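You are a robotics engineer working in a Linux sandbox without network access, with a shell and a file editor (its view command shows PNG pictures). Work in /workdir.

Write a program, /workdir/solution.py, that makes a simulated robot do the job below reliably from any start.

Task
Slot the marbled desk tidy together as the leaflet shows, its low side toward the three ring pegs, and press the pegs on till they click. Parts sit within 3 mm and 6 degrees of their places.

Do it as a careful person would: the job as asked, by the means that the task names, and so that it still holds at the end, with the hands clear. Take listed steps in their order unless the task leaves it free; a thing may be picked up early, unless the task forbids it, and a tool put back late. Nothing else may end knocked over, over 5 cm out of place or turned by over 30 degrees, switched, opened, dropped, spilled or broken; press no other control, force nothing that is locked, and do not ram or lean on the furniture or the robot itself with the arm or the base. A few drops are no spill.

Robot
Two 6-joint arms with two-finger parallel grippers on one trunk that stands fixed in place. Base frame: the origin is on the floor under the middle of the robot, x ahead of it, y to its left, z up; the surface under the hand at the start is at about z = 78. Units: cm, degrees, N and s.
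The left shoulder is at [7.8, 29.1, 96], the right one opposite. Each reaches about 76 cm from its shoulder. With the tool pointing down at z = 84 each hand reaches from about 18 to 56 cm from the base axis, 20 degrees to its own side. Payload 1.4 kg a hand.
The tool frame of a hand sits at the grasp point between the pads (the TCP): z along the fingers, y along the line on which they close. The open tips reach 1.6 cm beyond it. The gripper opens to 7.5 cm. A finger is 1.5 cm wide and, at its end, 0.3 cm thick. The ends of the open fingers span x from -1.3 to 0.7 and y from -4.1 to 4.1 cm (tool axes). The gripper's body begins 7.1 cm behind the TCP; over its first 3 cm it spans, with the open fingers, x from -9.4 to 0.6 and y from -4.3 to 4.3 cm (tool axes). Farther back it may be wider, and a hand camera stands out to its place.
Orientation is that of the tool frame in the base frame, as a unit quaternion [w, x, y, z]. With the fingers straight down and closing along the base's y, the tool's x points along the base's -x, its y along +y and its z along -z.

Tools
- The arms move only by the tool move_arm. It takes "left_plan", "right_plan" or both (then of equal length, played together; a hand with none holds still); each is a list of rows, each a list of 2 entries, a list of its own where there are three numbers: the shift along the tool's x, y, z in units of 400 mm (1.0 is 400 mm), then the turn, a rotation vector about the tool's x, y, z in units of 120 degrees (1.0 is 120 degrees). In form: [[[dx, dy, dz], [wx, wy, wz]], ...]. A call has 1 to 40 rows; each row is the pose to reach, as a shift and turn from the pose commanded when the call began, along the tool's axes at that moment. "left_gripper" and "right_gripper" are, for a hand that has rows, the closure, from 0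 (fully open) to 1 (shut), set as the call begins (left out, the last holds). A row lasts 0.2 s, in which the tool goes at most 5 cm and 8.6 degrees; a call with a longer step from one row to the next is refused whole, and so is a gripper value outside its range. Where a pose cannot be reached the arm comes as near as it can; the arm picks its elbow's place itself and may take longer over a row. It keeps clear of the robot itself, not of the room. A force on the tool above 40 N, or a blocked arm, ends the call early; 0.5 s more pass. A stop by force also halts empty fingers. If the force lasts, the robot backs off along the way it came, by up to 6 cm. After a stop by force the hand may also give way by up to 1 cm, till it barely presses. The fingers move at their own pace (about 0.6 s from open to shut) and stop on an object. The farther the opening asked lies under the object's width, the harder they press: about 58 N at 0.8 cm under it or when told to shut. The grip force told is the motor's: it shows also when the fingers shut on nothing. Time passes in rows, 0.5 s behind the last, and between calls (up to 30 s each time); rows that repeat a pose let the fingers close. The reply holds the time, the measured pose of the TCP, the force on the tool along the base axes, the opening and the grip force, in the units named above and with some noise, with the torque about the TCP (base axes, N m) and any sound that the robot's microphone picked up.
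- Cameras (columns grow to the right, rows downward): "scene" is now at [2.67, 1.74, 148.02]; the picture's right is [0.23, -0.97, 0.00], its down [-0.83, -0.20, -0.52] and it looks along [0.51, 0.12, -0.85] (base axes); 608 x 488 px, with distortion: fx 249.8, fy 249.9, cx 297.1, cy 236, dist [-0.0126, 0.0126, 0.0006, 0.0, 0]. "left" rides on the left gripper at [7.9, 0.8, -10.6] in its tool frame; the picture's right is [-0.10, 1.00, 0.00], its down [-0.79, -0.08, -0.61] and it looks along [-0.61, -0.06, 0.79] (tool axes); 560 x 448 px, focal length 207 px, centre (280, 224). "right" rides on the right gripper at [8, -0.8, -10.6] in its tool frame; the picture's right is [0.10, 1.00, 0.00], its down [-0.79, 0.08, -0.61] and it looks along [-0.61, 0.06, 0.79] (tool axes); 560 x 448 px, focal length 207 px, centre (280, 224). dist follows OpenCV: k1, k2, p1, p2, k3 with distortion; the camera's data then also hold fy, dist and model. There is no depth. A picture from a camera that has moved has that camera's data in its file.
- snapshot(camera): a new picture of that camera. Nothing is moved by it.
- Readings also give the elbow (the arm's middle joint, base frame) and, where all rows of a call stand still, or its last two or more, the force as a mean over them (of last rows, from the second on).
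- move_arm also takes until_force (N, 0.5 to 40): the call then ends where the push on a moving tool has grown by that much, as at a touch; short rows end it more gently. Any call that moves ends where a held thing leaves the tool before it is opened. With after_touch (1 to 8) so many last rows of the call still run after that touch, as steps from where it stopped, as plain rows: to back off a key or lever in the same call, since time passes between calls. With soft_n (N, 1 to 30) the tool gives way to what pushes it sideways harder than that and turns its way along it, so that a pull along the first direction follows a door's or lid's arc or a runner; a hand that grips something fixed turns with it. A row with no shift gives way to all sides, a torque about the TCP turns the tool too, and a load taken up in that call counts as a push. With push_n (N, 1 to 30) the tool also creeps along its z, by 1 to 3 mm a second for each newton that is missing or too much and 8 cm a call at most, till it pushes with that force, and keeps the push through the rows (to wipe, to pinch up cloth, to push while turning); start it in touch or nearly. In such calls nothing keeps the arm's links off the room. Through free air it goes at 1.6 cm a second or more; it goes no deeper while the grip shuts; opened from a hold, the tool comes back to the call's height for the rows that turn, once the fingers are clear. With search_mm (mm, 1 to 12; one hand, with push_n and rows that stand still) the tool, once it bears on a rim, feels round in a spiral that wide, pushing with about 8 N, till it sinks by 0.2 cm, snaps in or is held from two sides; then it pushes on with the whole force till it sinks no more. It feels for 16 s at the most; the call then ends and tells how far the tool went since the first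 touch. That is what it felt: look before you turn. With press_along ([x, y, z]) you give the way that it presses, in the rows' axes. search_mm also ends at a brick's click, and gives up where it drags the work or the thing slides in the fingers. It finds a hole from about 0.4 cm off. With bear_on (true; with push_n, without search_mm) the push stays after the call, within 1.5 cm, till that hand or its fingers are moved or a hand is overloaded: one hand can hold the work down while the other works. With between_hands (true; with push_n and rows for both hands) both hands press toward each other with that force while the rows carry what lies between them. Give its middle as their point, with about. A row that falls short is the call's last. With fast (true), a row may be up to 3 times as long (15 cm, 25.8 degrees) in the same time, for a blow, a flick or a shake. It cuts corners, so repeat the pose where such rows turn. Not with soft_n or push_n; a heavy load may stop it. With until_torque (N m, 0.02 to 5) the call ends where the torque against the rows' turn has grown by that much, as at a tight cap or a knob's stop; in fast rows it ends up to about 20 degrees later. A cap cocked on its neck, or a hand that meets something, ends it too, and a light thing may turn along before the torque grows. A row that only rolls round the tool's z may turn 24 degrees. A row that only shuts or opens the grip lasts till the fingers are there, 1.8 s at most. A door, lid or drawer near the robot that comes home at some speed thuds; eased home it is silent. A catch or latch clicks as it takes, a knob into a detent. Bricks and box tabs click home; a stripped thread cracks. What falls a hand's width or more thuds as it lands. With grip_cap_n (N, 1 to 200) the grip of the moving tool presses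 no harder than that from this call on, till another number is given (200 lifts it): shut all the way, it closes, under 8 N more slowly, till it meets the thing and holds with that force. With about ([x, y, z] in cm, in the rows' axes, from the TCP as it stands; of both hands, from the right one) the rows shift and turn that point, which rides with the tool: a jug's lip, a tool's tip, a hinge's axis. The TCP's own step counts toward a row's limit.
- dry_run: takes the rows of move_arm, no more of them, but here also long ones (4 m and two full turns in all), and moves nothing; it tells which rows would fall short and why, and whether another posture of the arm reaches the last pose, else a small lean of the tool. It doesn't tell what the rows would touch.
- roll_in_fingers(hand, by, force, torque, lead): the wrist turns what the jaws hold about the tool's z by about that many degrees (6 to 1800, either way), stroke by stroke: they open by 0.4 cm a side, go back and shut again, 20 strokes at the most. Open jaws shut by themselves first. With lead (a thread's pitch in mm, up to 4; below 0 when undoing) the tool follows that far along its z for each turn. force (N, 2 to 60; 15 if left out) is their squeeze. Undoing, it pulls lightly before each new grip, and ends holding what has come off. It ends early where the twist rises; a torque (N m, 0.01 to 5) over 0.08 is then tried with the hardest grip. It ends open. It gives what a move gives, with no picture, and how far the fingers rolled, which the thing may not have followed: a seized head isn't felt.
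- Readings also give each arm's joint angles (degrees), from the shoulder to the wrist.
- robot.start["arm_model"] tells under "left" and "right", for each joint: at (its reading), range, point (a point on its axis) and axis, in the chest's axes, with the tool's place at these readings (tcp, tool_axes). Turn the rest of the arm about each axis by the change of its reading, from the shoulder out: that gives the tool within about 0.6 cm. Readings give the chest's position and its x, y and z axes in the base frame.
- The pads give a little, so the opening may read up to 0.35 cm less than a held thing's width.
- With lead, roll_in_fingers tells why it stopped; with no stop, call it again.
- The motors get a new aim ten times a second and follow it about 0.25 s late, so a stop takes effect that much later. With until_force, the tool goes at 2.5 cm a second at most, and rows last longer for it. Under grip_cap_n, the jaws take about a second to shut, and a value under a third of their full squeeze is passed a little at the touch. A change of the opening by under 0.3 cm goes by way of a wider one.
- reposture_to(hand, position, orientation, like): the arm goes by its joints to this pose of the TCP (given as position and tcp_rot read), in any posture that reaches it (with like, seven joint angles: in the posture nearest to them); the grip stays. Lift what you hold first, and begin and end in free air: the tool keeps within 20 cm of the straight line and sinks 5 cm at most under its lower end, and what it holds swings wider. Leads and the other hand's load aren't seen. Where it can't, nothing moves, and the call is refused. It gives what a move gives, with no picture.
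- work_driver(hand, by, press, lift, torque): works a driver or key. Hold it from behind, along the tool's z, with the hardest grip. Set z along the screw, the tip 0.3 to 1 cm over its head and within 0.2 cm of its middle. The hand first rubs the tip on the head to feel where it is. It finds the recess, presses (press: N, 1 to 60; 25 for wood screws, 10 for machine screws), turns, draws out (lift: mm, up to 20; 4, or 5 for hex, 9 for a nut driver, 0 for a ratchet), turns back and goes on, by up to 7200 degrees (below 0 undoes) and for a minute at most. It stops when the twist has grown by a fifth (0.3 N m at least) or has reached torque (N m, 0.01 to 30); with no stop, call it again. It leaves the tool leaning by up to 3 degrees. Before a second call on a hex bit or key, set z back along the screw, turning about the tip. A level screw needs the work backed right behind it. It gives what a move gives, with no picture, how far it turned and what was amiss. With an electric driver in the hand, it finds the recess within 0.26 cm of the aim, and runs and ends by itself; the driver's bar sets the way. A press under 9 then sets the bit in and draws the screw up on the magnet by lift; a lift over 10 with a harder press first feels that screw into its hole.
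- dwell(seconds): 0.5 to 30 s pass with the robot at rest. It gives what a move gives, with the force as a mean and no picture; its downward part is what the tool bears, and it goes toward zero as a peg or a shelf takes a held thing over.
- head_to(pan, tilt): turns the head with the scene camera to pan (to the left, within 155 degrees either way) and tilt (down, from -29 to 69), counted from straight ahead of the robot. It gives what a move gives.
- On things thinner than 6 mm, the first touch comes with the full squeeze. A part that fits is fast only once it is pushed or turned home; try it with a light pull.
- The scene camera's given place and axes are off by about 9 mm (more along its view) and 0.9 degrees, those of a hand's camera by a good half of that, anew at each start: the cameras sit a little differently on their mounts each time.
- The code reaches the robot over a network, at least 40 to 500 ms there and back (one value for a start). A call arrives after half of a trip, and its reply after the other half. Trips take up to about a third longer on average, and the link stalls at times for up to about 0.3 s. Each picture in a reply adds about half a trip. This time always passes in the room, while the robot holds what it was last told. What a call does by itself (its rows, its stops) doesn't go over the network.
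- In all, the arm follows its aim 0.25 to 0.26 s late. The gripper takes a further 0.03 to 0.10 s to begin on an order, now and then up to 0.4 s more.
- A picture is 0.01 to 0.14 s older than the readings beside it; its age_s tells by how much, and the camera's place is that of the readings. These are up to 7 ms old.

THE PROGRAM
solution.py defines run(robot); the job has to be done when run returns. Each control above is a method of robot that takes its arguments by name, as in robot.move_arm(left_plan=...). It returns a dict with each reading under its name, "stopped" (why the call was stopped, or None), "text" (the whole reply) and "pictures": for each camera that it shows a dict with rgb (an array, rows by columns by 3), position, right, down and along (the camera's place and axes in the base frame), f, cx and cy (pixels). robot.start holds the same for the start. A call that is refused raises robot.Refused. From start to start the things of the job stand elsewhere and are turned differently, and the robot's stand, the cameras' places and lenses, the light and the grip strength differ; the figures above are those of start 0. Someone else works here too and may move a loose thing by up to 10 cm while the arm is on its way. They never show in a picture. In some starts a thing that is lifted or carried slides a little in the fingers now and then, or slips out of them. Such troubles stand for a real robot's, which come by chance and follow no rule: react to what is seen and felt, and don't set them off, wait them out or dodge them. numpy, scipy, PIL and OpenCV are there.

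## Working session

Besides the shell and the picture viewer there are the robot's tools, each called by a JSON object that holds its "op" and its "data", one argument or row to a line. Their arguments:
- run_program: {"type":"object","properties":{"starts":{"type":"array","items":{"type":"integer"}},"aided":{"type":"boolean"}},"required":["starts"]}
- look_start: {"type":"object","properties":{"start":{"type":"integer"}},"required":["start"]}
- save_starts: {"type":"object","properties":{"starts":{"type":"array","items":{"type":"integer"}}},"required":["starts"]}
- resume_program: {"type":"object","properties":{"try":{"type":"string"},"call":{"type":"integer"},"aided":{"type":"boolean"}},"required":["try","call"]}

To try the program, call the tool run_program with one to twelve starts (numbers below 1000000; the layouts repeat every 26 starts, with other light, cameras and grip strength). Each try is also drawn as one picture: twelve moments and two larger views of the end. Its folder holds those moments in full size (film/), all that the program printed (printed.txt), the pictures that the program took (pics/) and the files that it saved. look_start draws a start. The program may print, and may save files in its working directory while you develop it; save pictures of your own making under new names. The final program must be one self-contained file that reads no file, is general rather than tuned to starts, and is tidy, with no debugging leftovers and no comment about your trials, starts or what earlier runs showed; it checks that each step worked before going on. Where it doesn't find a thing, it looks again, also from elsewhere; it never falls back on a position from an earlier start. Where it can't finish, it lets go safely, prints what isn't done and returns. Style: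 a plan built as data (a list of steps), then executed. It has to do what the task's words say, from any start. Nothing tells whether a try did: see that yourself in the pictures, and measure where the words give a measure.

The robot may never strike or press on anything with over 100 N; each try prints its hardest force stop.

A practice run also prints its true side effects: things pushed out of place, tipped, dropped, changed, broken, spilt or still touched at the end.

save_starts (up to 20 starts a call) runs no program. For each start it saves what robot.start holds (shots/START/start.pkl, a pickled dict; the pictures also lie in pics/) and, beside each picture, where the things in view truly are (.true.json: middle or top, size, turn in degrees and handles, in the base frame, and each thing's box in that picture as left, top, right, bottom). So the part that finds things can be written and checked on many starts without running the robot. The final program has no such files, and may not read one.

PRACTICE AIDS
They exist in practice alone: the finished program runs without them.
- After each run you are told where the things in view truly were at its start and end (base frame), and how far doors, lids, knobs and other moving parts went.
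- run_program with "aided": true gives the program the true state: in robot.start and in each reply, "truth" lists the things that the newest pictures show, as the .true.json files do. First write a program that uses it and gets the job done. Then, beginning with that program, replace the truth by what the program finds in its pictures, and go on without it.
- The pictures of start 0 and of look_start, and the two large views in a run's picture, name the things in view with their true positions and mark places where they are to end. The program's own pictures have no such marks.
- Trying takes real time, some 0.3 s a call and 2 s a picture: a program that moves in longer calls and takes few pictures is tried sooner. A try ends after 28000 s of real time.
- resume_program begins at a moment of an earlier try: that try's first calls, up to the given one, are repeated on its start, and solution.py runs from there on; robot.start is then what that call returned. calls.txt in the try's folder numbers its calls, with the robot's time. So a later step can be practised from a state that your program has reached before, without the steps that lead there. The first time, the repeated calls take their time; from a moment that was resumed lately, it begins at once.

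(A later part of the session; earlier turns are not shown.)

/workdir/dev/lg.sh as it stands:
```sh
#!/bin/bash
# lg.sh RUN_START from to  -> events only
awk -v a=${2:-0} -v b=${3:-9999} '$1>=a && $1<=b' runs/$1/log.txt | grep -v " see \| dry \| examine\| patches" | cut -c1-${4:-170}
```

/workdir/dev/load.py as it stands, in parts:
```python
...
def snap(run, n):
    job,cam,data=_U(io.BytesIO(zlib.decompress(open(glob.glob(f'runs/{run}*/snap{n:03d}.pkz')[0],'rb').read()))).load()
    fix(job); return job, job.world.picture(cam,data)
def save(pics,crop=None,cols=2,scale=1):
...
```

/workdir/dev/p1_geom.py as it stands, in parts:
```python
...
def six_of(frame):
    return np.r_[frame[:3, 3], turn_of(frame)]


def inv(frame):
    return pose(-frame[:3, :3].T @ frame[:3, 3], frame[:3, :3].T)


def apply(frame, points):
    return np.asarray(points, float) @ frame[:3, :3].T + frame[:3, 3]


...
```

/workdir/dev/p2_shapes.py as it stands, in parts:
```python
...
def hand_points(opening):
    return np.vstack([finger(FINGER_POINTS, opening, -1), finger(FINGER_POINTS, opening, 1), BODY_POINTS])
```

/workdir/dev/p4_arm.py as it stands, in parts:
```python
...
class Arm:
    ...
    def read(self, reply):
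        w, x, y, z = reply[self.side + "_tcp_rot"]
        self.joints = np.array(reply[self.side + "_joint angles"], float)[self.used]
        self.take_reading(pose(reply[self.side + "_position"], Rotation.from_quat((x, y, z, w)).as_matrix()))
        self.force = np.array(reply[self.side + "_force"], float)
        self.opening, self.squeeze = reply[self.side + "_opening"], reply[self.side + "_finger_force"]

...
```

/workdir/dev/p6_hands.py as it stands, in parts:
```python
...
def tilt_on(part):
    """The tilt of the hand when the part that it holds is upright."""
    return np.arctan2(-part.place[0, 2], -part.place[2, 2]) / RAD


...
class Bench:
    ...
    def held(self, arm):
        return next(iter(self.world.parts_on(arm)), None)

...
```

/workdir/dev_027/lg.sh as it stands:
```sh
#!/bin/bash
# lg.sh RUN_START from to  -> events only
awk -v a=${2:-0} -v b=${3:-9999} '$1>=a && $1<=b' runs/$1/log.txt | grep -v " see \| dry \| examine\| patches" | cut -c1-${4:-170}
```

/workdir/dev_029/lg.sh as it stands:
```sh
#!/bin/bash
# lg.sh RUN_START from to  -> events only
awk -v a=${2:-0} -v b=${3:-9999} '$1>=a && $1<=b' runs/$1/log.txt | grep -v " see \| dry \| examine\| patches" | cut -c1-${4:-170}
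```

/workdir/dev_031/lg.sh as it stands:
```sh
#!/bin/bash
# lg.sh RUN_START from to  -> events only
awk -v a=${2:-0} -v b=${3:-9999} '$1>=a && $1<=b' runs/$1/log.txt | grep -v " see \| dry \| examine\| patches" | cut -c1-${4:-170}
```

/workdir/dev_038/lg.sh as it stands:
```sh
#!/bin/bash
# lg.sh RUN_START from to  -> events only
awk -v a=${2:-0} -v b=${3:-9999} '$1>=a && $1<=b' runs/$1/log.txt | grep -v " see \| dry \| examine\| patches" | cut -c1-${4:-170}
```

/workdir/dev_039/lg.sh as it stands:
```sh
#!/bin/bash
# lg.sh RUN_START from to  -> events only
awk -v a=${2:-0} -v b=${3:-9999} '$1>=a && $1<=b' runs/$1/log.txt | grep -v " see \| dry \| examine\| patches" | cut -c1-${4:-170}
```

{"op": "run_program", "data": {
  "starts": [203,204,205,207,209,211,212,217,218,219,220,222]
}}

```text
start 203: the program ran to its end; ended at 797 s after 507 calls; force stops 0; side effects: none; picture: runs/040_start203/film.png
truly, at the start (base frame, cm): tidy base middle [41.4, 33.3, 79.1], turned 27.0 degrees; long panel middle [43.5, -0.9, 81.7], turned 0.0 degrees; long panel middle [43.5, -9.7, 82.5], turned 0.0 degrees; long panel middle [43.5, 7.9, 83.2], turned 0.0 degrees; cross panel middle [43.5, 12.3, 83.1], turned 0.0 degrees; cross panel middle [43.5, 3.5, 83.1], turned 0.0 degrees; cross panel middle [43.5, -5.3, 83.1], turned 180.0 degrees; cross panel middle [43.5, -14.1, 83.1], turned 0.0 degrees; ring peg middle [31.9, 6.7, 79.1], turned 139.0 degrees; ring peg middle [30.9, -20.6, 79.1], turned 57.0 degrees; ring peg middle [29.4, -12.2, 79.1], turned 108.0 degrees; panel board middle [43.5, -3.5, 79.4], turned -90.0 degrees; dial middle [57.5, -56.0, 82.8], turned to 0.0 degrees (shut 0.0, open 355.0); kitchen timer middle [57.5,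 -56.0, 79.7], turned -90.0 degrees; heart charm middle [65.1, 11.1, 78.5], turned -90.0 degrees; kitchen scale tare button middle [63.9, -57.0, 79.9], slid to -0.0 (shut 0.0, open 0.2)
truly, at the end (base frame, cm): tidy base middle [42.3, 29.7, 79.1], turned -120.0 degrees; long panel middle [39.7, 31.2, 81.7], turned 60.0 degrees; long panel middle [43.3, 29.2, 82.5], turned 60.0 degrees; long panel middle [47.0, 27.1, 83.2], turned 60.0 degrees; cross panel middle [44.4, 31.1, 83.8], turned -30.0 degrees; cross panel middle [40.1, 23.4, 83.8], turned -30.0 degrees; cross panel middle [42.3, 27.2, 83.8], turned -30.0 degrees; cross panel middle [46.6, 34.9, 83.8], turned -30.0 degrees; ring peg middle [34.8, 28.9, 80.7], turned 152.0 degrees; ring peg middle [36.9, 32.7, 80.8], turned 88.0 degrees; ring peg middle [39.1, 36.6, 80.7], turned 139.0 degrees; dial middle [57.5, -56.0, 82.8], turned to 0.0 degrees (shut 0.0, open 355.0); kitchen timer middle [57.5, -56.0, 79.7], turned -90.0 degrees; panel board middle [43.5, -3.4, 79.4], turned -90.0 degrees; bottle top middle [60.2, 44.9, 79.1], turned -67.0 degrees; bottle top middle [60.2, 48.7, 79.1], turned -90.0 degrees
truly, parts that move: dial turns from 0 (shut) to 355 (open) degrees: 0 at the start, 0 to 0 on the way, 0 at the end; kitchen scale tare button slides from 0 (shut) to 2 (open) mm: -0 at the start, -0 to -0 on the way, -0 at the end
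  the purple peg is not where it was
done 507

start 204: the program ran to its end; ended at 817 s after 521 calls; force stops 0; side effects: none; picture: runs/040_start204/film.png
truly, at the start (base frame, cm): tidy base middle [38.5, 37.5, 79.1], turned -175.0 degrees; long panel middle [38.5, -0.9, 81.7], turned 0.0 degrees; long panel middle [38.5, -9.7, 82.5], turned 0.0 degrees; long panel middle [38.5, 7.9, 83.2], turned 0.0 degrees; cross panel middle [38.5, 12.3, 83.1], turned 0.0 degrees; cross panel middle [38.5, 3.5, 83.1], turned 0.0 degrees; cross panel middle [38.5, -5.3, 83.1], turned 180.0 degrees; cross panel middle [38.5, -14.1, 83.1], turned 0.0 degrees; ring peg middle [25.3, -7.0, 79.1], turned 69.0 degrees; ring peg middle [49.4, -18.9, 79.1], turned -143.0 degrees; ring peg middle [37.0, -17.7, 80.0], turned 25.0 degrees; panel board middle [38.5, -3.5, 79.4], turned -90.0 degrees; dial middle [52.5, -56.0, 82.8], turned to 0.0 degrees (shut 0.0, open 355.0); kitchen timer middle [52.5, -56.0, 79.7], turned -90.0 degrees; kitchen scale tare button middle [58.9, -57.0, 79.9], slid to -0.0 (shut 0.0, open 0.2); heart charm middle [60.1, 11.1, 78.5], turned -90.0 degrees
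truly, at the end (base frame, cm): tidy base middle [40.5, 29.5, 79.1], turned -119.0 degrees; long panel middle [37.9, 30.9, 81.7], turned 61.0 degrees; long panel middle [41.6, 28.9, 82.5], turned 61.0 degrees; long panel middle [45.3, 26.9, 83.2], turned 61.0 degrees; cross panel middle [42.7, 30.8, 83.8], turned -29.0 degrees; cross panel middle [38.4, 23.1, 83.8], turned -29.0 degrees; cross panel middle [40.5, 27.0, 83.8], turned -29.0 degrees; cross panel middle [44.8, 34.7, 83.8], turned -29.0 degrees; ring peg middle [37.2, 36.3, 80.8], turned 128.0 degrees; ring peg middle [35.1, 32.4, 80.7], turned -65.0 degrees; ring peg middle [33.0, 28.5, 80.7], turned 50.0 degrees; dial middle [52.5, -56.0, 82.8], turned to 0.0 degrees (shut 0.0, open 355.0); kitchen timer middle [52.5, -56.0, 79.7], turned -90.0 degrees; panel board middle [38.5, -3.5, 79.4], turned -90.0 degrees; bottle top middle [55.2, 44.9, 79.1], turned -67.0 degrees; steel beaker middle [64.5, -38.2, 81.5], turned -90.0 degrees
truly, parts that move: dial turns from 0 (shut) to 355 (open) degrees: 0 at the start, 0 to 0 on the way, 0 at the end; kitchen scale tare button slides from 0 (shut) to 2 (open) mm: -0 at the start, -0 to -0 on the way, -0 at the end
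done 521

start 205: the program ran to its end; ended at 682 s after 448 calls; force stops 0; side effects: none; picture: runs/040_start205/film.png
truly, at the start (base frame, cm): tidy base middle [46.4, 32.6, 79.1], turned 70.0 degrees; long panel middle [48.7, 0.6, 81.7], turned 0.0 degrees; long panel middle [48.7, -8.2, 82.5], turned 0.0 degrees; long panel middle [48.7, 9.4, 83.2], turned 0.0 degrees; cross panel middle [48.7, 13.8, 83.1], turned 0.0 degrees; cross panel middle [48.7, 5.0, 83.1], turned 0.0 degrees; cross panel middle [48.7, -3.8, 83.1], turned -180.0 degrees; cross panel middle [48.7, -12.6, 83.1], turned 0.0 degrees; ring peg middle [44.3, -17.0, 80.0], turned -84.0 degrees; ring peg middle [48.4, -16.9, 80.0], turned 97.0 degrees; ring peg middle [36.6, -14.5, 79.1], turned 35.0 degrees; panel board middle [48.7, -2.0, 79.4], turned -90.0 degrees; dial middle [62.5, -56.0, 82.8], turned to 0.0 degrees (shut 0.0, open 355.0); kitchen timer middle [62.5, -56.0, 79.7], turned -90.0 degrees
truly, at the end (base frame, cm): tidy base middle [47.8, 30.9, 79.1], turned -116.0 degrees; long panel middle [45.1, 32.2, 81.7], turned 64.0 degrees; long panel middle [48.9, 30.4, 82.5], turned 64.0 degrees; long panel middle [52.7, 28.6, 83.2], turned 64.0 degrees; cross panel middle [49.9, 32.3, 83.8], turned -26.0 degrees; cross panel middle [46.0, 24.5, 83.8], turned -26.0 degrees; cross panel middle [47.9, 28.4, 83.8], turned -26.0 degrees; cross panel middle [51.8, 36.3, 83.8], turned -26.0 degrees; ring peg middle [40.3, 29.7, 80.8], turned -57.0 degrees; ring peg middle [42.3, 33.6, 80.8], turned 120.0 degrees; ring peg middle [44.2, 37.5, 80.8], turned 64.0 degrees; dial middle [62.5, -56.0, 82.8], turned to 0.0 degrees (shut 0.0, open 355.0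); panel board middle [48.7, -2.0, 79.4], turned -90.0 degrees; kitchen timer middle [62.5, -56.0, 79.7], turned -90.0 degrees; bottle top middle [65.2, 44.9, 79.1], turned -67.0 degrees
truly, parts that move: dial turns from 0 (shut) to 355 (open) degrees: 0 at the start, 0 to 0 on the way, 0 at the end
done 448

start 207: the program ran to its end; ended at 603 s after 423 calls; force stops 0; side effects: none; picture: runs/040_start207/film.png
truly, at the start (base frame, cm): tidy base middle [46.7, 29.8, 79.1], turned -169.0 degrees; long panel middle [49.4, -2.2, 81.7], turned 0.0 degrees; long panel middle [49.4, -11.0, 82.5], turned 0.0 degrees; long panel middle [49.5, 6.6, 83.2], turned 0.0 degrees; cross panel middle [49.6, 11.0, 83.1], turned 0.0 degrees; cross panel middle [49.5, 2.2, 83.1], turned 0.0 degrees; cross panel middle [49.4, -6.6, 83.1], turned 180.0 degrees; cross panel middle [49.3, -15.4, 83.1], turned 0.0 degrees; ring peg middle [39.9, -21.7, 80.0], turned 31.0 degrees; ring peg middle [35.3, -16.0, 79.1], turned -126.0 degrees; ring peg middle [36.1, -9.0, 79.1], turned -23.0 degrees; panel board middle [49.4, -4.8, 79.4], turned -90.0 degrees; dial middle [62.5, -61.0, 82.8], turned to 0.0 degrees (shut 0.0, open 355.0); kitchen timer middle [62.5, -61.0, 79.7], turned -90.0 degrees
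truly, at the end (base frame, cm): tidy base middle [48.8, 28.3, 79.1], turned -120.0 degrees; long panel middle [46.2, 29.8, 81.7], turned 60.0 degrees; long panel middle [49.8, 27.7, 82.5], turned 60.0 degrees; long panel middle [53.5, 25.5, 83.2], turned 60.0 degrees; cross panel middle [51.0, 29.6, 83.8], turned -30.0 degrees; cross panel middle [46.6, 22.0, 83.8], turned -30.0 degrees; cross panel middle [48.8, 25.8, 83.8], turned -30.0 degrees; cross panel middle [53.2, 33.3, 83.8], turned -30.0 degrees; ring peg middle [45.7, 35.1, 80.7], turned 59.0 degrees; ring peg middle [43.5, 31.3, 80.7], turned -97.0 degrees; ring peg middle [41.3, 27.5, 80.7], turned -1.0 degrees; panel board middle [49.4, -4.8, 79.4], turned -90.0 degrees; dial middle [62.5, -61.0, 82.8], turned to 0.0 degrees (shut 0.0, open 355.0); bottle top middle [65.2, 39.9, 79.1], turned -67.0 degrees; kitchen timer middle [62.5, -61.0, 79.7], turned -90.0 degrees; bottle top middle [65.2, 43.7, 79.1], turned -90.0 degrees
truly, parts that move: dial turns from 0 (shut) to 355 (open) degrees: 0 at the start, 0 to 0 on the way, 0 at the end
done 423

start 209: the program ran to its end; ended at 729 s after 486 calls; force stops 0; side effects: none; picture: runs/040_start209/film.png
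truly, at the start (base frame, cm): tidy base middle [43.1, 31.8, 79.1], turned 73.0 degrees; long panel middle [43.5, -0.9, 81.7], turned 0.0 degrees; long panel middle [43.5, -9.7, 82.5], turned 0.0 degrees; long panel middle [43.5, 7.9, 83.2], turned 0.0 degrees; cross panel middle [43.5, 12.3, 83.1], turned 0.0 degrees; cross panel middle [43.5, 3.5, 83.1], turned 0.0 degrees; cross panel middle [43.5, -5.3, 83.1], turned 180.0 degrees; cross panel middle [43.5, -14.1, 83.1], turned 0.0 degrees; ring peg middle [31.6, -7.7, 79.1], turned 142.0 degrees; ring peg middle [51.4, -21.0, 80.0], turned -79.0 degrees; ring peg middle [37.7, -19.1, 80.0], turned -90.0 degrees; panel board middle [43.5, -3.5, 79.4], turned -90.0 degrees; dial middle [57.5, -56.0, 82.8], turned to 0.0 degrees (shut 0.0, open 355.0); kitchen timer middle [57.5, -56.0, 79.7], turned -90.0 degrees; heart charm middle [65.1, 11.1, 78.5], turned -90.0 degrees; kitchen scale tare button middle [63.9, -57.0, 79.9], slid to -0.0 (shut 0.0, open 0.2)
truly, at the end (base frame, cm): tidy base middle [42.8, 29.6, 79.1], turned -120.0 degrees; long panel middle [40.2, 31.1, 81.7], turned 60.0 degrees; long panel middle [43.9, 29.0, 82.5], turned 60.0 degrees; long panel middle [47.6, 27.0, 83.2], turned 60.0 degrees; cross panel middle [45.0, 31.0, 83.8], turned -30.0 degrees; cross panel middle [40.7, 23.3, 83.8], turned -30.0 degrees; cross panel middle [42.8, 27.1, 83.8], turned -30.0 degrees; cross panel middle [47.2, 34.8, 83.8], turned -30.0 degrees; ring peg middle [35.4, 28.8, 80.7], turned 171.0 degrees; ring peg middle [37.5, 32.6, 80.7], turned -56.0 degrees; ring peg middle [39.7, 36.5, 80.7], turned -60.0 degrees; dial middle [57.5, -56.0, 82.8], turned to 0.0 degrees (shut 0.0, open 355.0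); kitchen timer middle [57.5, -56.0, 79.7], turned -90.0 degrees; panel board middle [43.5, -3.5, 79.4], turned -90.0 degrees; bottle top middle [60.2, 44.9, 79.1], turned -67.0 degrees; bottle top middle [60.2, 48.7, 79.1], turned -90.0 degrees
truly, parts that move: dial turns from 0 (shut) to 355 (open) degrees: 0 at the start, 0 to 0 on the way, 0 at the end; kitchen scale tare button slides from 0 (shut) to 2 (open) mm: -0 at the start, -0 to -0 on the way, -0 at the end
done 486

start 211: the program ran to its end; ended at 854 s after 511 calls; force stops 0; side effects: none; picture: runs/040_start211/film.png
truly, at the start (base frame, cm): tidy base middle [47.0, 23.4, 79.2], turned -107.0 degrees; long panel middle [38.5, -5.9, 81.7], turned 0.0 degrees; long panel middle [38.5, -14.7, 82.5], turned 0.0 degrees; long panel middle [38.5, 2.9, 83.2], turned 0.0 degrees; cross panel middle [38.5, 7.3, 83.1], turned 0.0 degrees; cross panel middle [38.5, -1.5, 83.1], turned 0.0 degrees; cross panel middle [38.5, -10.3, 83.1], turned 180.0 degrees; cross panel middle [38.5, -19.1, 83.1], turned 0.0 degrees; ring peg middle [27.2, -18.5, 79.1], turned -140.0 degrees; ring peg middle [49.8, -18.9, 79.1], turned -49.0 degrees; ring peg middle [26.9, -25.1, 79.1], turned 147.0 degrees; panel board middle [38.5, -8.5, 79.4], turned -90.0 degrees; heart charm middle [60.1, 6.1, 78.5], turned -90.0 degrees; baking paper middle [63.0, -19.1, 78.2], its own corners [[50.7, -2.6, 78.5], [50.7, -35.6, 78.0], [75.2, -35.7, 78.2], [75.2, -2.7, 78.6]], 100% lying open; rose charm middle [61.5, 11.5, 78.5], turned -90.0 degrees; baking paper middle [65.9, -19.3, 78.2], its own corners [[51.6, -4.6, 78.3], [55.9, -37.3, 78.1], [80.2, -34.1, 78.2], [75.9, -1.4, 78.6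]], 100% lying open
truly, at the end (base frame, cm): tidy base middle [41.1, 24.5, 79.1], turned -126.0 degrees; long panel middle [38.7, 26.3, 81.7], turned 54.0 degrees; long panel middle [42.1, 23.8, 82.5], turned 54.0 degrees; long panel middle [45.5, 21.3, 83.2], turned 54.0 degrees; cross panel middle [43.4, 25.6, 83.8], turned -36.0 degrees; cross panel middle [38.2, 18.5, 83.8], turned -36.0 degrees; cross panel middle [40.8, 22.0, 83.8], turned -36.0 degrees; cross panel middle [46.0, 29.1, 83.8], turned -36.0 degrees; ring peg middle [38.8, 31.7, 80.8], turned -134.0 degrees; ring peg middle [36.2, 28.1, 80.8], turned -24.0 degrees; ring peg middle [33.6, 24.6, 80.7], turned 180.0 degrees; dial middle [52.5, -61.0, 82.8], turned to 0.0 degrees (shut 0.0, open 355.0); kitchen timer middle [52.5, -61.0, 79.7], turned -90.0 degrees; panel board middle [38.5, -8.6, 79.4], turned -90.0 degrees; bottle top middle [55.2, 39.9, 79.1], turned -67.0 degrees; steel beaker middle [64.5, -43.2, 81.5], turned -90.0 degrees
truly, parts that move: dial turns from 0 (shut) to 355 (open) degrees: 0 at the start, 0 to 0 on the way, 0 at the end; kitchen scale tare button slides from 0 (shut) to 2 (open) mm: -0 at the start, -0 to -0 on the way, -0 at the end
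done 511

start 212: the program ran to its end; ended at 659 s after 456 calls; force stops 0; side effects: none; picture: runs/040_start212/film.png
truly, at the start (base frame, cm): tidy base middle [45.6, 28.1, 79.2], turned -166.0 degrees; long panel middle [34.6, -2.2, 81.7], turned 1.0 degrees; long panel middle [34.7, -11.0, 82.5], turned 1.0 degrees; long panel middle [34.5, 6.6, 83.2], turned 1.0 degrees; cross panel middle [34.4, 11.0, 83.1], turned 1.0 degrees; cross panel middle [34.5, 2.2, 83.1], turned 1.0 degrees; cross panel middle [34.6, -6.6, 83.1], turned -179.0 degrees; cross panel middle [34.7, -15.4, 83.1], turned 1.0 degrees; ring peg middle [27.1, -20.8, 80.0], turned -91.0 degrees; ring peg middle [31.3, -19.5, 80.0], turned 98.0 degrees; ring peg middle [49.4, 4.8, 79.1], turned -18.0 degrees; panel board middle [34.6, -4.8, 79.4], turned -89.0 degrees; dial middle [52.5, -56.0, 82.8], turned to 0.0 degrees (shut 0.0, open 355.0); kitchen timer middle [52.5, -56.0, 79.7], turned -90.0 degrees; heart charm middle [60.1, 11.1, 78.5], turned -90.0 degrees; rose charm middle [61.5, 16.5, 78.5], turned -90.0 degrees
truly, at the end (base frame, cm): tidy base middle [41.2, 28.4, 79.1], turned -122.0 degrees; long panel middle [38.7, 30.0, 81.7], turned 58.0 degrees; long panel middle [42.2, 27.7, 82.5], turned 58.0 degrees; long panel middle [45.8, 25.5, 83.2], turned 58.0 degrees; cross panel middle [43.4, 29.6, 83.8], turned -32.0 degrees; cross panel middle [38.7, 22.1, 83.8], turned -32.0 degrees; cross panel middle [41.1, 25.9, 83.8], turned -32.0 degrees; cross panel middle [45.8, 33.3, 83.8], turned -32.0 degrees; ring peg middle [33.7, 27.9, 80.8], turned -38.0 degrees; ring peg middle [36.0, 31.6, 80.7], turned 129.0 degrees; ring peg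 middle [38.4, 35.4, 80.7], turned -18.0 degrees; dial middle [52.5, -56.0, 82.8], turned to 0.0 degrees (shut 0.0, open 355.0); kitchen timer middle [52.5, -56.0, 79.7], turned -90.0 degrees; panel board middle [34.6, -4.8, 79.4], turned -89.0 degrees; steel beaker middle [64.5, -38.2, 81.5], turned -90.0 degrees; bottle top middle [55.2, 44.9, 79.1], turned -67.0 degrees
truly, parts that move: dial turns from 0 (shut) to 355 (open) degrees: 0 at the start, 0 to 0 on the way, 0 at the end; kitchen scale tare button slides from 0 (shut) to 2 (open) mm: -0 at the start, -0 to -0 on the way, -0 at the end
  the orange peg is not where it was
done 456

start 217: the program ran to its end; ended at 886 s after 562 calls; force stops 0; side effects: none; picture: runs/040_start217/film.png
truly, at the start (base frame, cm): tidy base middle [46.0, 29.2, 79.1], turned 103.0 degrees; long panel middle [46.2, -9.0, 81.7], turned -4.0 degrees; long panel middle [45.6, -17.8, 82.5], turned -4.0 degrees; long panel middle [46.8, -0.2, 83.2], turned -4.0 degrees; cross panel middle [47.1, 4.2, 83.1], turned -4.0 degrees; cross panel middle [46.5, -4.6, 83.1], turned -4.0 degrees; cross panel middle [45.9, -13.4, 83.1], turned 176.0 degrees; cross panel middle [45.3, -22.2, 83.1], turned -4.0 degrees; ring peg middle [59.9, -18.9, 79.1], turned 78.0 degrees; ring peg middle [59.4, -14.5, 79.1], turned 91.0 degrees; ring peg middle [37.2, -14.8, 80.0], turned 173.0 degrees; panel board middle [46.0, -11.6, 79.4], turned -94.0 degrees; dial middle [62.5, -61.0, 82.8], turned to 0.0 degrees (shut 0.0, open 355.0); kitchen timer middle [62.5, -61.0, 79.7], turned -90.0 degrees
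truly, at the end (base frame, cm): tidy base middle [47.1, 21.1, 79.1], turned -129.0 degrees; long panel middle [44.8, 23.0, 81.7], turned 51.0 degrees; long panel middle [48.0, 20.3, 82.5], turned 51.0 degrees; long panel middle [51.3, 17.7, 83.2], turned 51.0 degrees; cross panel middle [49.5, 22.0, 83.8], turned -39.0 degrees; cross panel middle [43.9, 15.2, 83.8], turned -39.0 degrees; cross panel middle [46.7, 18.6, 83.8], turned -39.0 degrees; cross panel middle [52.3, 25.4, 83.8], turned -39.0 degrees; ring peg middle [45.2, 28.4, 80.7], turned 82.0 degrees; ring peg middle [42.4, 25.0, 80.7], turned 90.0 degrees; ring peg middle [39.6, 21.6, 80.7], turned -171.0 degrees; panel board middle [46.0, -11.5, 79.4], turned -94.0 degrees; dial middle [62.5, -61.0, 82.8], turned to 0.0 degrees (shut 0.0, open 355.0); kitchen timer middle [62.5, -61.0, 79.7], turned -90.0 degrees
truly, parts that move: dial turns from 0 (shut) to 355 (open) degrees: 0 at the start, 0 to 0 on the way, 0 at the end
done 562

start 218: the program ran to its end; ended at 821 s after 537 calls; force stops 0; side effects: none; picture: runs/040_start218/film.png
truly, at the start (base frame, cm): tidy base middle [43.1, 32.4, 79.1], turned 5.0 degrees; long panel middle [43.5, 4.1, 81.7], turned 0.0 degrees; long panel middle [43.5, -4.7, 82.5], turned 0.0 degrees; long panel middle [43.5, 12.9, 83.2], turned 0.0 degrees; cross panel middle [43.5, 17.3, 83.1], turned 0.0 degrees; cross panel middle [43.5, 8.5, 83.1], turned 0.0 degrees; cross panel middle [43.5, -0.3, 83.1], turned 180.0 degrees; cross panel middle [43.5, -9.1, 83.1], turned 0.0 degrees; ring peg middle [31.7, -4.5, 79.1], turned 110.0 degrees; ring peg middle [54.4, -13.8, 79.1], turned -168.0 degrees; ring peg middle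 [32.2, 10.3, 79.1], turned -97.0 degrees; panel board middle [43.5, 1.5, 79.4], turned -90.0 degrees; dial middle [57.5, -51.0, 82.8], turned to 0.0 degrees (shut 0.0, open 355.0); kitchen timer middle [57.5, -51.0, 79.7], turned -90.0 degrees; heart charm middle [65.1, 16.1, 78.5], turned -90.0 degrees; rose charm middle [66.5, 21.5, 78.5], turned -90.0 degrees
truly, at the end (base frame, cm): tidy base middle [42.8, 34.5, 79.1], turned -110.0 degrees; long panel middle [40.0, 35.6, 81.8], turned 70.0 degrees; long panel middle [43.9, 34.1, 82.5], turned 70.0 degrees; long panel middle [47.9, 32.6, 83.2], turned 70.0 degrees; cross panel middle [44.7, 36.1, 83.8], turned -21.0 degrees; cross panel middle [41.7, 27.9, 83.8], turned -20.0 degrees; cross panel middle [43.2, 32.0, 83.8], turned -20.0 degrees; cross panel middle [46.2, 40.2, 83.8], turned -20.0 degrees; ring peg middle [35.5, 32.5, 80.7], turned 141.0 degrees; ring peg middle [37.1, 36.6, 80.7], turned -73.0 degrees; ring peg middle [38.6, 40.7, 80.7], turned -81.0 degrees; dial middle [57.5, -51.0, 82.8], turned to 0.0 degrees (shut 0.0, open 355.0); kitchen timer middle [57.5, -51.0, 79.7], turned -90.0 degrees; panel board middle [43.5, 1.5, 79.4], turned -90.0 degrees; bottle top middle [60.2, 49.9, 79.1], turned -67.0 degrees; bottle top middle [60.2, 53.7, 79.1], turned -90.0 degrees
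truly, parts that move: dial turns from 0 (shut) to 355 (open) degrees: 0 at the start, 0 to 0 on the way, 0 at the end; kitchen scale tare button slides from 0 (shut) to 2 (open) mm: -0 at the start, -0 to -0 on the way, -0 at the end
  the purple peg does not click
done 537

start 219: the program ran to its end; ended at 713 s after 435 calls; force stops 0; side effects: none; picture: runs/040_start219/film.png
truly, at the start (base frame, cm): tidy base middle [39.4, 38.4, 79.1], turned 98.0 degrees; long panel middle [44.7, 5.2, 81.7], turned 1.0 degrees; long panel middle [44.9, -3.6, 82.5], turned 1.0 degrees; long panel middle [44.4, 14.0, 83.2], turned 1.0 degrees; cross panel middle [44.3, 18.4, 83.1], turned 1.0 degrees; cross panel middle [44.6, 9.6, 83.1], turned 1.0 degrees; cross panel middle [44.8, 0.8, 83.1], turned -179.0 degrees; cross panel middle [45.0, -8.0, 83.1], turned 1.0 degrees; ring peg middle [37.4, -14.6, 80.0], turned 2.0 degrees; ring peg middle [32.6, 16.3, 79.1], turned 90.0 degrees; ring peg middle [50.8, -13.4, 80.0], turned 19.0 degrees; panel board middle [44.7, 2.6, 79.4], turned -89.0 degrees; dial middle [57.5, -51.0, 82.8], turned to 0.0 degrees (shut 0.0, open 355.0); kitchen timer middle [57.5, -51.0, 79.7], turned -90.0 degrees; kitchen scale tare button middle [63.9, -52.0, 79.9], slid to -0.0 (shut 0.0, open 0.2); heart charm middle [65.1, 16.1, 78.5], turned -90.0 degrees
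truly, at the end (base frame, cm): tidy base middle [42.9, 35.7, 79.1], turned -110.0 degrees; long panel middle [40.1, 36.7, 81.7], turned 70.0 degrees; long panel middle [44.1, 35.3, 82.5], turned 70.0 degrees; long panel middle [48.0, 33.9, 83.2], turned 70.0 degrees; cross panel middle [44.8, 37.4, 83.8], turned -20.0 degrees; cross panel middle [41.8, 29.1, 83.8], turned -20.0 degrees; cross panel middle [43.3, 33.2, 83.8], turned -20.0 degrees; cross panel middle [46.3, 41.5, 83.8], turned -20.0 degrees; ring peg middle [38.6, 41.9, 80.8], turned 39.0 degrees; ring peg middle [37.1, 37.8, 80.7], turned 94.0 degrees; ring peg middle [35.6, 33.7, 80.7], turned 46.0 degrees; dial middle [57.5, -51.0, 82.8], turned to 0.0 degrees (shut 0.0, open 355.0); kitchen timer middle [57.5, -51.0, 79.7], turned -90.0 degrees; panel board middle [44.7, 2.6, 79.4], turned -89.0 degrees; bottle top middle [60.2, 49.9, 79.1], turned -67.0 degrees; kitchen scale tare button middle [63.9, -52.0, 79.9], slid to -0.0 (shut 0.0, open 0.2)
truly, parts that move: dial turns from 0 (shut) to 355 (open) degrees: 0 at the start, 0 to 0 on the way, 0 at the end; kitchen scale tare button slides from 0 (shut) to 2 (open) mm: -0 at the start, -0 to -0 on the way, -0 at the end
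done 435

start 220: the program ran to its end; ended at 870 s after 628 calls; force stops 0; side effects: none; picture: runs/040_start220/film.png
truly, at the start (base frame, cm): tidy base middle [47.5, 26.2, 79.1], turned 148.0 degrees; long panel middle [48.1, -6.8, 81.7], turned -2.0 degrees; long panel middle [47.8, -15.6, 82.5], turned -2.0 degrees; long panel middle [48.3, 1.9, 83.2], turned -2.0 degrees; cross panel middle [48.4, 6.3, 83.1], turned -2.0 degrees; cross panel middle [48.2, -2.5, 83.1], turned -2.0 degrees; cross panel middle [47.9, -11.2, 83.1], turned 178.0 degrees; cross panel middle [47.7, -20.0, 83.1], turned -2.0 degrees; ring peg middle [60.0, -22.0, 79.1], turned 127.0 degrees; ring peg middle [59.6, -14.0, 79.1], turned -104.0 degrees; ring peg middle [52.9, -25.7, 80.0], turned 72.0 degrees; panel board middle [48.0, -9.4, 79.4], turned -92.0 degrees; dial middle [62.5, -61.0, 82.8], turned to 0.0 degrees (shut 0.0, open 355.0); kitchen timer middle [62.5, -61.0, 79.7], turned -90.0 degrees
truly, at the end (base frame, cm): tidy base middle [48.0, 23.6, 79.1], turned -128.0 degrees; long panel middle [45.7, 25.4, 81.7], turned 52.0 degrees; long panel middle [49.0, 22.8, 82.5], turned 52.0 degrees; long panel middle [52.3, 20.2, 83.2], turned 52.0 degrees; cross panel middle [50.3, 24.5, 83.8], turned -38.0 degrees; cross panel middle [45.0, 17.6, 83.8], turned -38.0 degrees; cross panel middle [47.6, 21.1, 83.8], turned -38.0 degrees; cross panel middle [53.0, 28.0, 83.8], turned -38.0 degrees; ring peg middle [45.8, 30.8, 80.7], turned 134.0 degrees; ring peg middle [43.2, 27.3, 80.7], turned -77.0 degrees; ring peg middle [40.5, 23.8, 80.7], turned 84.0 degrees; panel board middle [48.0, -9.3, 79.4], turned -92.0 degrees; dial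 middle [62.5, -61.0, 82.8], turned to 0.0 degrees (shut 0.0, open 355.0); kitchen timer middle [62.5, -61.0, 79.7], turned -90.0 degrees
truly, parts that move: dial turns from 0 (shut) to 355 (open) degrees: 0 at the start, 0 to 0 on the way, 0 at the end
done 628

start 222: the program ran to its end; ended at 911 s after 591 calls; force stops 0; side effects: none; picture: runs/040_start222/film.png
truly, at the start (base frame, cm): tidy base middle [42.4, 21.8, 79.1], turned 167.0 degrees; long panel middle [44.3, -9.1, 81.7], turned 2.0 degrees; long panel middle [44.6, -17.8, 82.5], turned 2.0 degrees; long panel middle [44.0, -0.3, 83.2], turned 2.0 degrees; cross panel middle [43.8, 4.1, 83.1], turned 2.0 degrees; cross panel middle [44.1, -4.7, 83.1], turned 2.0 degrees; cross panel middle [44.4, -13.4, 83.1], turned -178.0 degrees; cross panel middle [44.7, -22.2, 83.1], turned 2.0 degrees; ring peg middle [31.7, -7.0, 79.1], turned 50.0 degrees; ring peg middle [55.4, -13.7, 78.9], turned -84.0 degrees; ring peg middle [30.5, -20.0, 79.1], turned -75.0 degrees; panel board middle [44.3, -11.6, 79.4], turned -88.0 degrees; dial middle [57.5, -66.0, 82.8], turned to 0.0 degrees (shut 0.0, open 355.0); bottle top middle [60.2, 34.9, 79.1], turned -67.0 degrees; kitchen timer middle [57.5, -66.0, 79.7], turned -90.0 degrees; rose charm middle [66.5, 6.5, 78.5], turned -90.0 degrees
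truly, at the end (base frame, cm): tidy base middle [42.1, 21.4, 79.1], turned -132.0 degrees; long panel middle [39.9, 23.4, 81.7], turned 48.0 degrees; long panel middle [43.1, 20.6, 82.5], turned 49.0 degrees; long panel middle [46.2, 17.8, 83.2], turned 48.0 degrees; cross panel middle [44.5, 22.3, 83.8], turned -42.0 degrees; cross panel middle [38.7, 15.7, 83.8], turned -42.0 degrees; cross panel middle [41.6, 19.0, 83.8], turned -42.0 degrees; cross panel middle [47.5, 25.6, 83.8], turned -42.0 degrees; ring peg middle [34.6, 22.2, 80.7], turned 67.0 degrees; ring peg middle [37.6, 25.5, 80.8], turned 23.0 degrees; ring peg middle [40.5, 28.8, 80.7], turned -53.0 degrees; panel board middle [44.5, -11.7, 79.4], turned -88.0 degrees; bottle top middle [60.2, 34.9, 79.1], turned -67.0 degrees; dial middle [57.5, -66.0, 82.8], turned to 0.0 degrees (shut 0.0, open 355.0); bottle top middle [60.2, 38.7, 79.1], turned -90.0 degrees; bottle top middle [63.8, 34.9, 79.1], turned -21.0 degrees
truly, parts that move: dial turns from 0 (shut) to 355 (open) degrees: 0 at the start, 0 to 0 on the way, 0 at the end
done 591
```

```bash
cd /workdir; cp -r dev dev_040; for d in runs/039_start* runs/040_start*; do echo -n "$d snaps $(grep -c 'heard: .*snap' $d/log.txt) pops $(grep -c 'pop' $d/log.txt) silent $(grep -c silent $d/log.txt) thud $(grep -c thud $d/log.txt); "; done | fold -w 200; echo; grep -h "heard" runs/0{39,40}_start*/log.txt | sed 's/.*heard/heard/' | sort | uniq -c; n=$(grep TROUBLE runs/040_start218/log.txt | head -1 | awk '{print $1}'); dev/lg.sh 040_start218 $((n-62)) $((n+30)) 150 | grep -v choose
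```

```text
runs/039_start168 snaps 3 pops 0 silent 0 thud 0; runs/039_start170 snaps 3 pops 0 silent 0 thud 0; runs/039_start173 snaps 3 pops 0 silent 0 thud 0; runs/039_start180 snaps 3 pops 0 silent 0 thud 0; 
runs/039_start182 snaps 3 pops 0 silent 0 thud 0; runs/039_start184 snaps 3 pops 0 silent 0 thud 0; runs/039_start187 snaps 3 pops 0 silent 0 thud 0; runs/039_start188 snaps 3 pops 0 silent 0 thud 0; 
runs/039_start189 snaps 3 pops 0 silent 0 thud 0; runs/039_start190 snaps 3 pops 0 silent 0 thud 0; runs/039_start197 snaps 3 pops 0 silent 0 thud 0; runs/039_start201 snaps 3 pops 0 silent 0 thud 0; 
runs/040_start203 snaps 3 pops 0 silent 0 thud 0; runs/040_start204 snaps 3 pops 0 silent 0 thud 0; runs/040_start205 snaps 3 pops 0 silent 0 thud 0; runs/040_start207 snaps 3 pops 0 silent 0 thud 0; 
runs/040_start209 snaps 3 pops 0 silent 0 thud 0; runs/040_start211 snaps 3 pops 0 silent 0 thud 0; runs/040_start212 snaps 3 pops 0 silent 0 thud 0; runs/040_start217 snaps 3 pops 0 silent 0 thud 0; 
runs/040_start218 snaps 3 pops 0 silent 0 thud 0; runs/040_start219 snaps 3 pops 0 silent 0 thud 0; runs/040_start220 snaps 3 pops 0 silent 0 thud 0; runs/040_start222 snaps 3 pops 0 silent 0 thud 0; 
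     72 heard: snap']
412  643 gripped 1.68 58.6 [-0.1  0.3  1.9]
421  654 hover [ 0.09  0.05  0.95  0.2  -0.32 -0.09]
423  656 SURPRISE [ 0.15 -0.14 -0.52 -0.23 -0.29 -0.23]
423  656 touch [ 0.33  0.09  0.81 -0.06 -0.3   0.91] [-9.6  0.5 27.2]
425  659 SURPRISE [-0.17  0.19  0.49  0.24  0.24 -0.07]
429  664 hover [-0.02 -0.08  0.89  0.35 -0.09 -0.14]
431  666 SURPRISE [ 0.14 -0.11 -0.31 -0.07 -0.17  0.01]
431  666 touch [ 0.15  0.01  0.8  -0.13 -0.25  0.09] [-5.8  0.6 24.9]
433  668 SURPRISE [-0.08  0.14  0.28  0.17  0.18 -0.11]
437  673 hover [ 0.22  0.05  0.9   0.24  0.03 -0.35]
439  675 SURPRISE [ 0.16 -0.15 -0.43 -0.17 -0.21  0.2 ]
439  675 touch [ 0.46  0.13  0.78  0.27 -0.34  0.07] [-6.5  2.2 25.5]
441  678 SURPRISE [-0.14  0.14  0.4   0.21  0.21 -0.06]
445  683 hover [-0.09 -0.14  1.04 -0.2  -0.17 -0.12]
447  685 SURPRISE [ 0.07 -0.1  -0.33 -0.24 -0.07  0.02]
447  685 touch [ 0.11 -0.14  0.59 -0.64  1.63 -0.4 ] [-7.3  0.2 24.9]
449  688 SURPRISE [-0.05  0.08  0.29  0.1   0.25  0.03]
467  714 TROUBLE the purple peg does not click 
478  727 gripped 1.68 58.9 [-0.7  0.   0.5]
488  744 hover [ 0.11 -0.02  0.89 -0.07  0.24  0.25]
490  746 SURPRISE [ 0.08 -0.11 -0.3  -0.14 -0.18 -0.12]
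490  746 touch [ 0.24  0.03  0.74 -0.26 -0.38  0.25] [-5.4 -0.7 25.3]
492  751 SURPRISE [-0.15  0.08  0.31  0.16  0.23  0.19]
495  757 hover [-0.15 -0.01  0.92 -0.06  0.24  0.16]
496  759    REPLY None ['heard: snap']
497  759 touch [-0.24  0.01  0.2  -0.41 -0.21 -0.39] [-5.7 -0.3 17.3]
```

View /workdir/runs/040_start218/film.png

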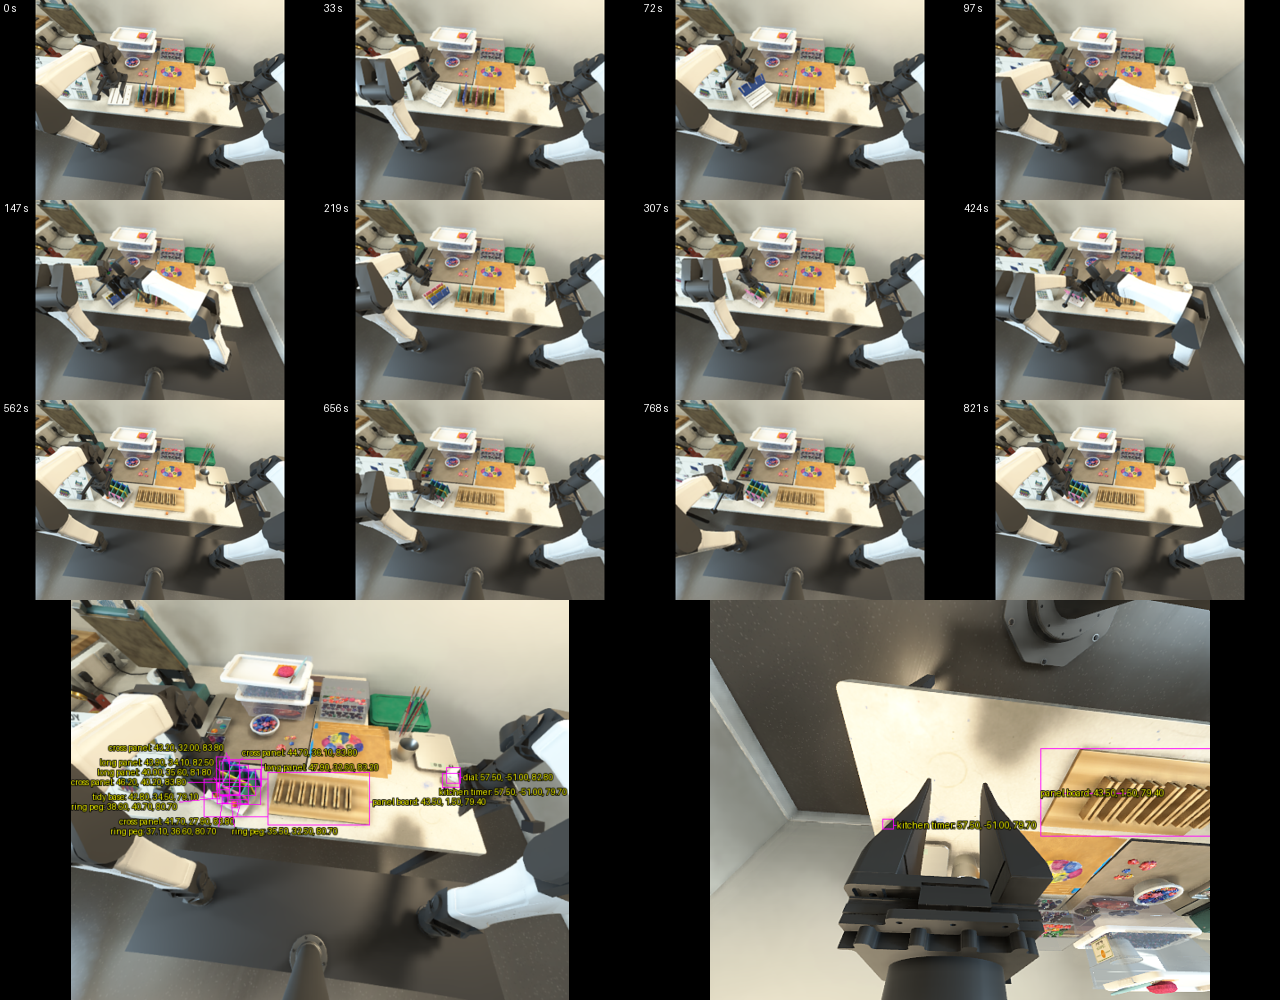

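```bash
cd /workdir; cat > /tmp/s.py <<'E'
exec(open('dev/load.py').read())
pics=[]
for run,n in [('040_start218',423),('040_start218',431),('040_start218',490),('040_start218',497)]:
    job,p=snap(run,n); a=job.left; peg=job.held(a)
    tool=a.tool; pts=apply(tool,hand_points(a.opening))
    print(n,'tilt',tilt_on(peg),'peg in tool',peg.place[:3,3], 'tool in base',six_of(inv(job.base.frame)@tool))
    for th in job.world.things:
        if th.on is job.base:
            planes=np.array(th.shape.blocks)
            out=(apply(inv(th.frame),pts)@planes[...,:3].reshape(-1,3).T-planes[...,3].ravel()).reshape(len(pts),-1,6).max(2).min(1)
            if out.min()<1.5: print('   ',th.name,th.place[:3,3],'%.2f'%out.min(),hand_points(a.opening)[out.argmin()])
    pics.append(p)
save(pics,scale=0.8)
E
python3 /tmp/s.py
```

```text
423 tilt 26.597402943258288 peg in tool [0.69 0.01 1.44] tool in base [   0.02   -6.03    2.03 -113.17  111.51   26.45]
    teal panel [-2.2   1.2   0.05] 0.32 [-3.04  1.61 -1.7 ]
    pink panel [ 0.  -3.  -0.6] 0.75 [-3.52 -0.84 -2.5 ]
    teal panel [2.2  1.2  0.05] 0.36 [-2.62 -1.61 -1.7 ]
431 tilt 26.70642571217135 peg in tool [0.71 0.01 1.45] tool in base [   0.13   -6.17    2.21 -112.27  111.65   27.02]
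    teal panel [-2.2   1.2   0.05] 0.45 [-2.62  1.61 -1.7 ]
    pink panel [ 0.  -3.  -0.6] 0.95 [-3.52  0.84 -2.5 ]
    teal panel [2.2  1.2  0.05] 0.40 [-2.8  -1.44 -1.3 ]
490 tilt 26.581123640658383 peg in tool [0.72 0.   1.54] tool in base [   0.03   -6.11    2.26 -112.44  111.77   26.8 ]
    teal panel [-2.2   1.2   0.05] 0.47 [-2.62  1.61 -1.7 ]
    pink panel [ 0.  -3.  -0.6] 0.89 [-3.28 -1.78 -2.1 ]
    teal panel [2.2  1.2  0.05] 0.48 [-2.62 -1.61 -1.7 ]
497 tilt 27.130224097654835 peg in tool [0.75 0.   1.54] tool in base [   0.09   -6.41    1.9  -111.92  111.94   27.04]
    teal panel [-2.2   1.2   0.05] 0.42 [-3.04  1.61 -1.7 ]
    pink panel [ 0.  -3.  -0.6] 1.15 [-3.76  2.12 -2.9 ]
    teal panel [2.2  1.2  0.05] 0.29 [-3.04 -1.61 -1.7 ]
```

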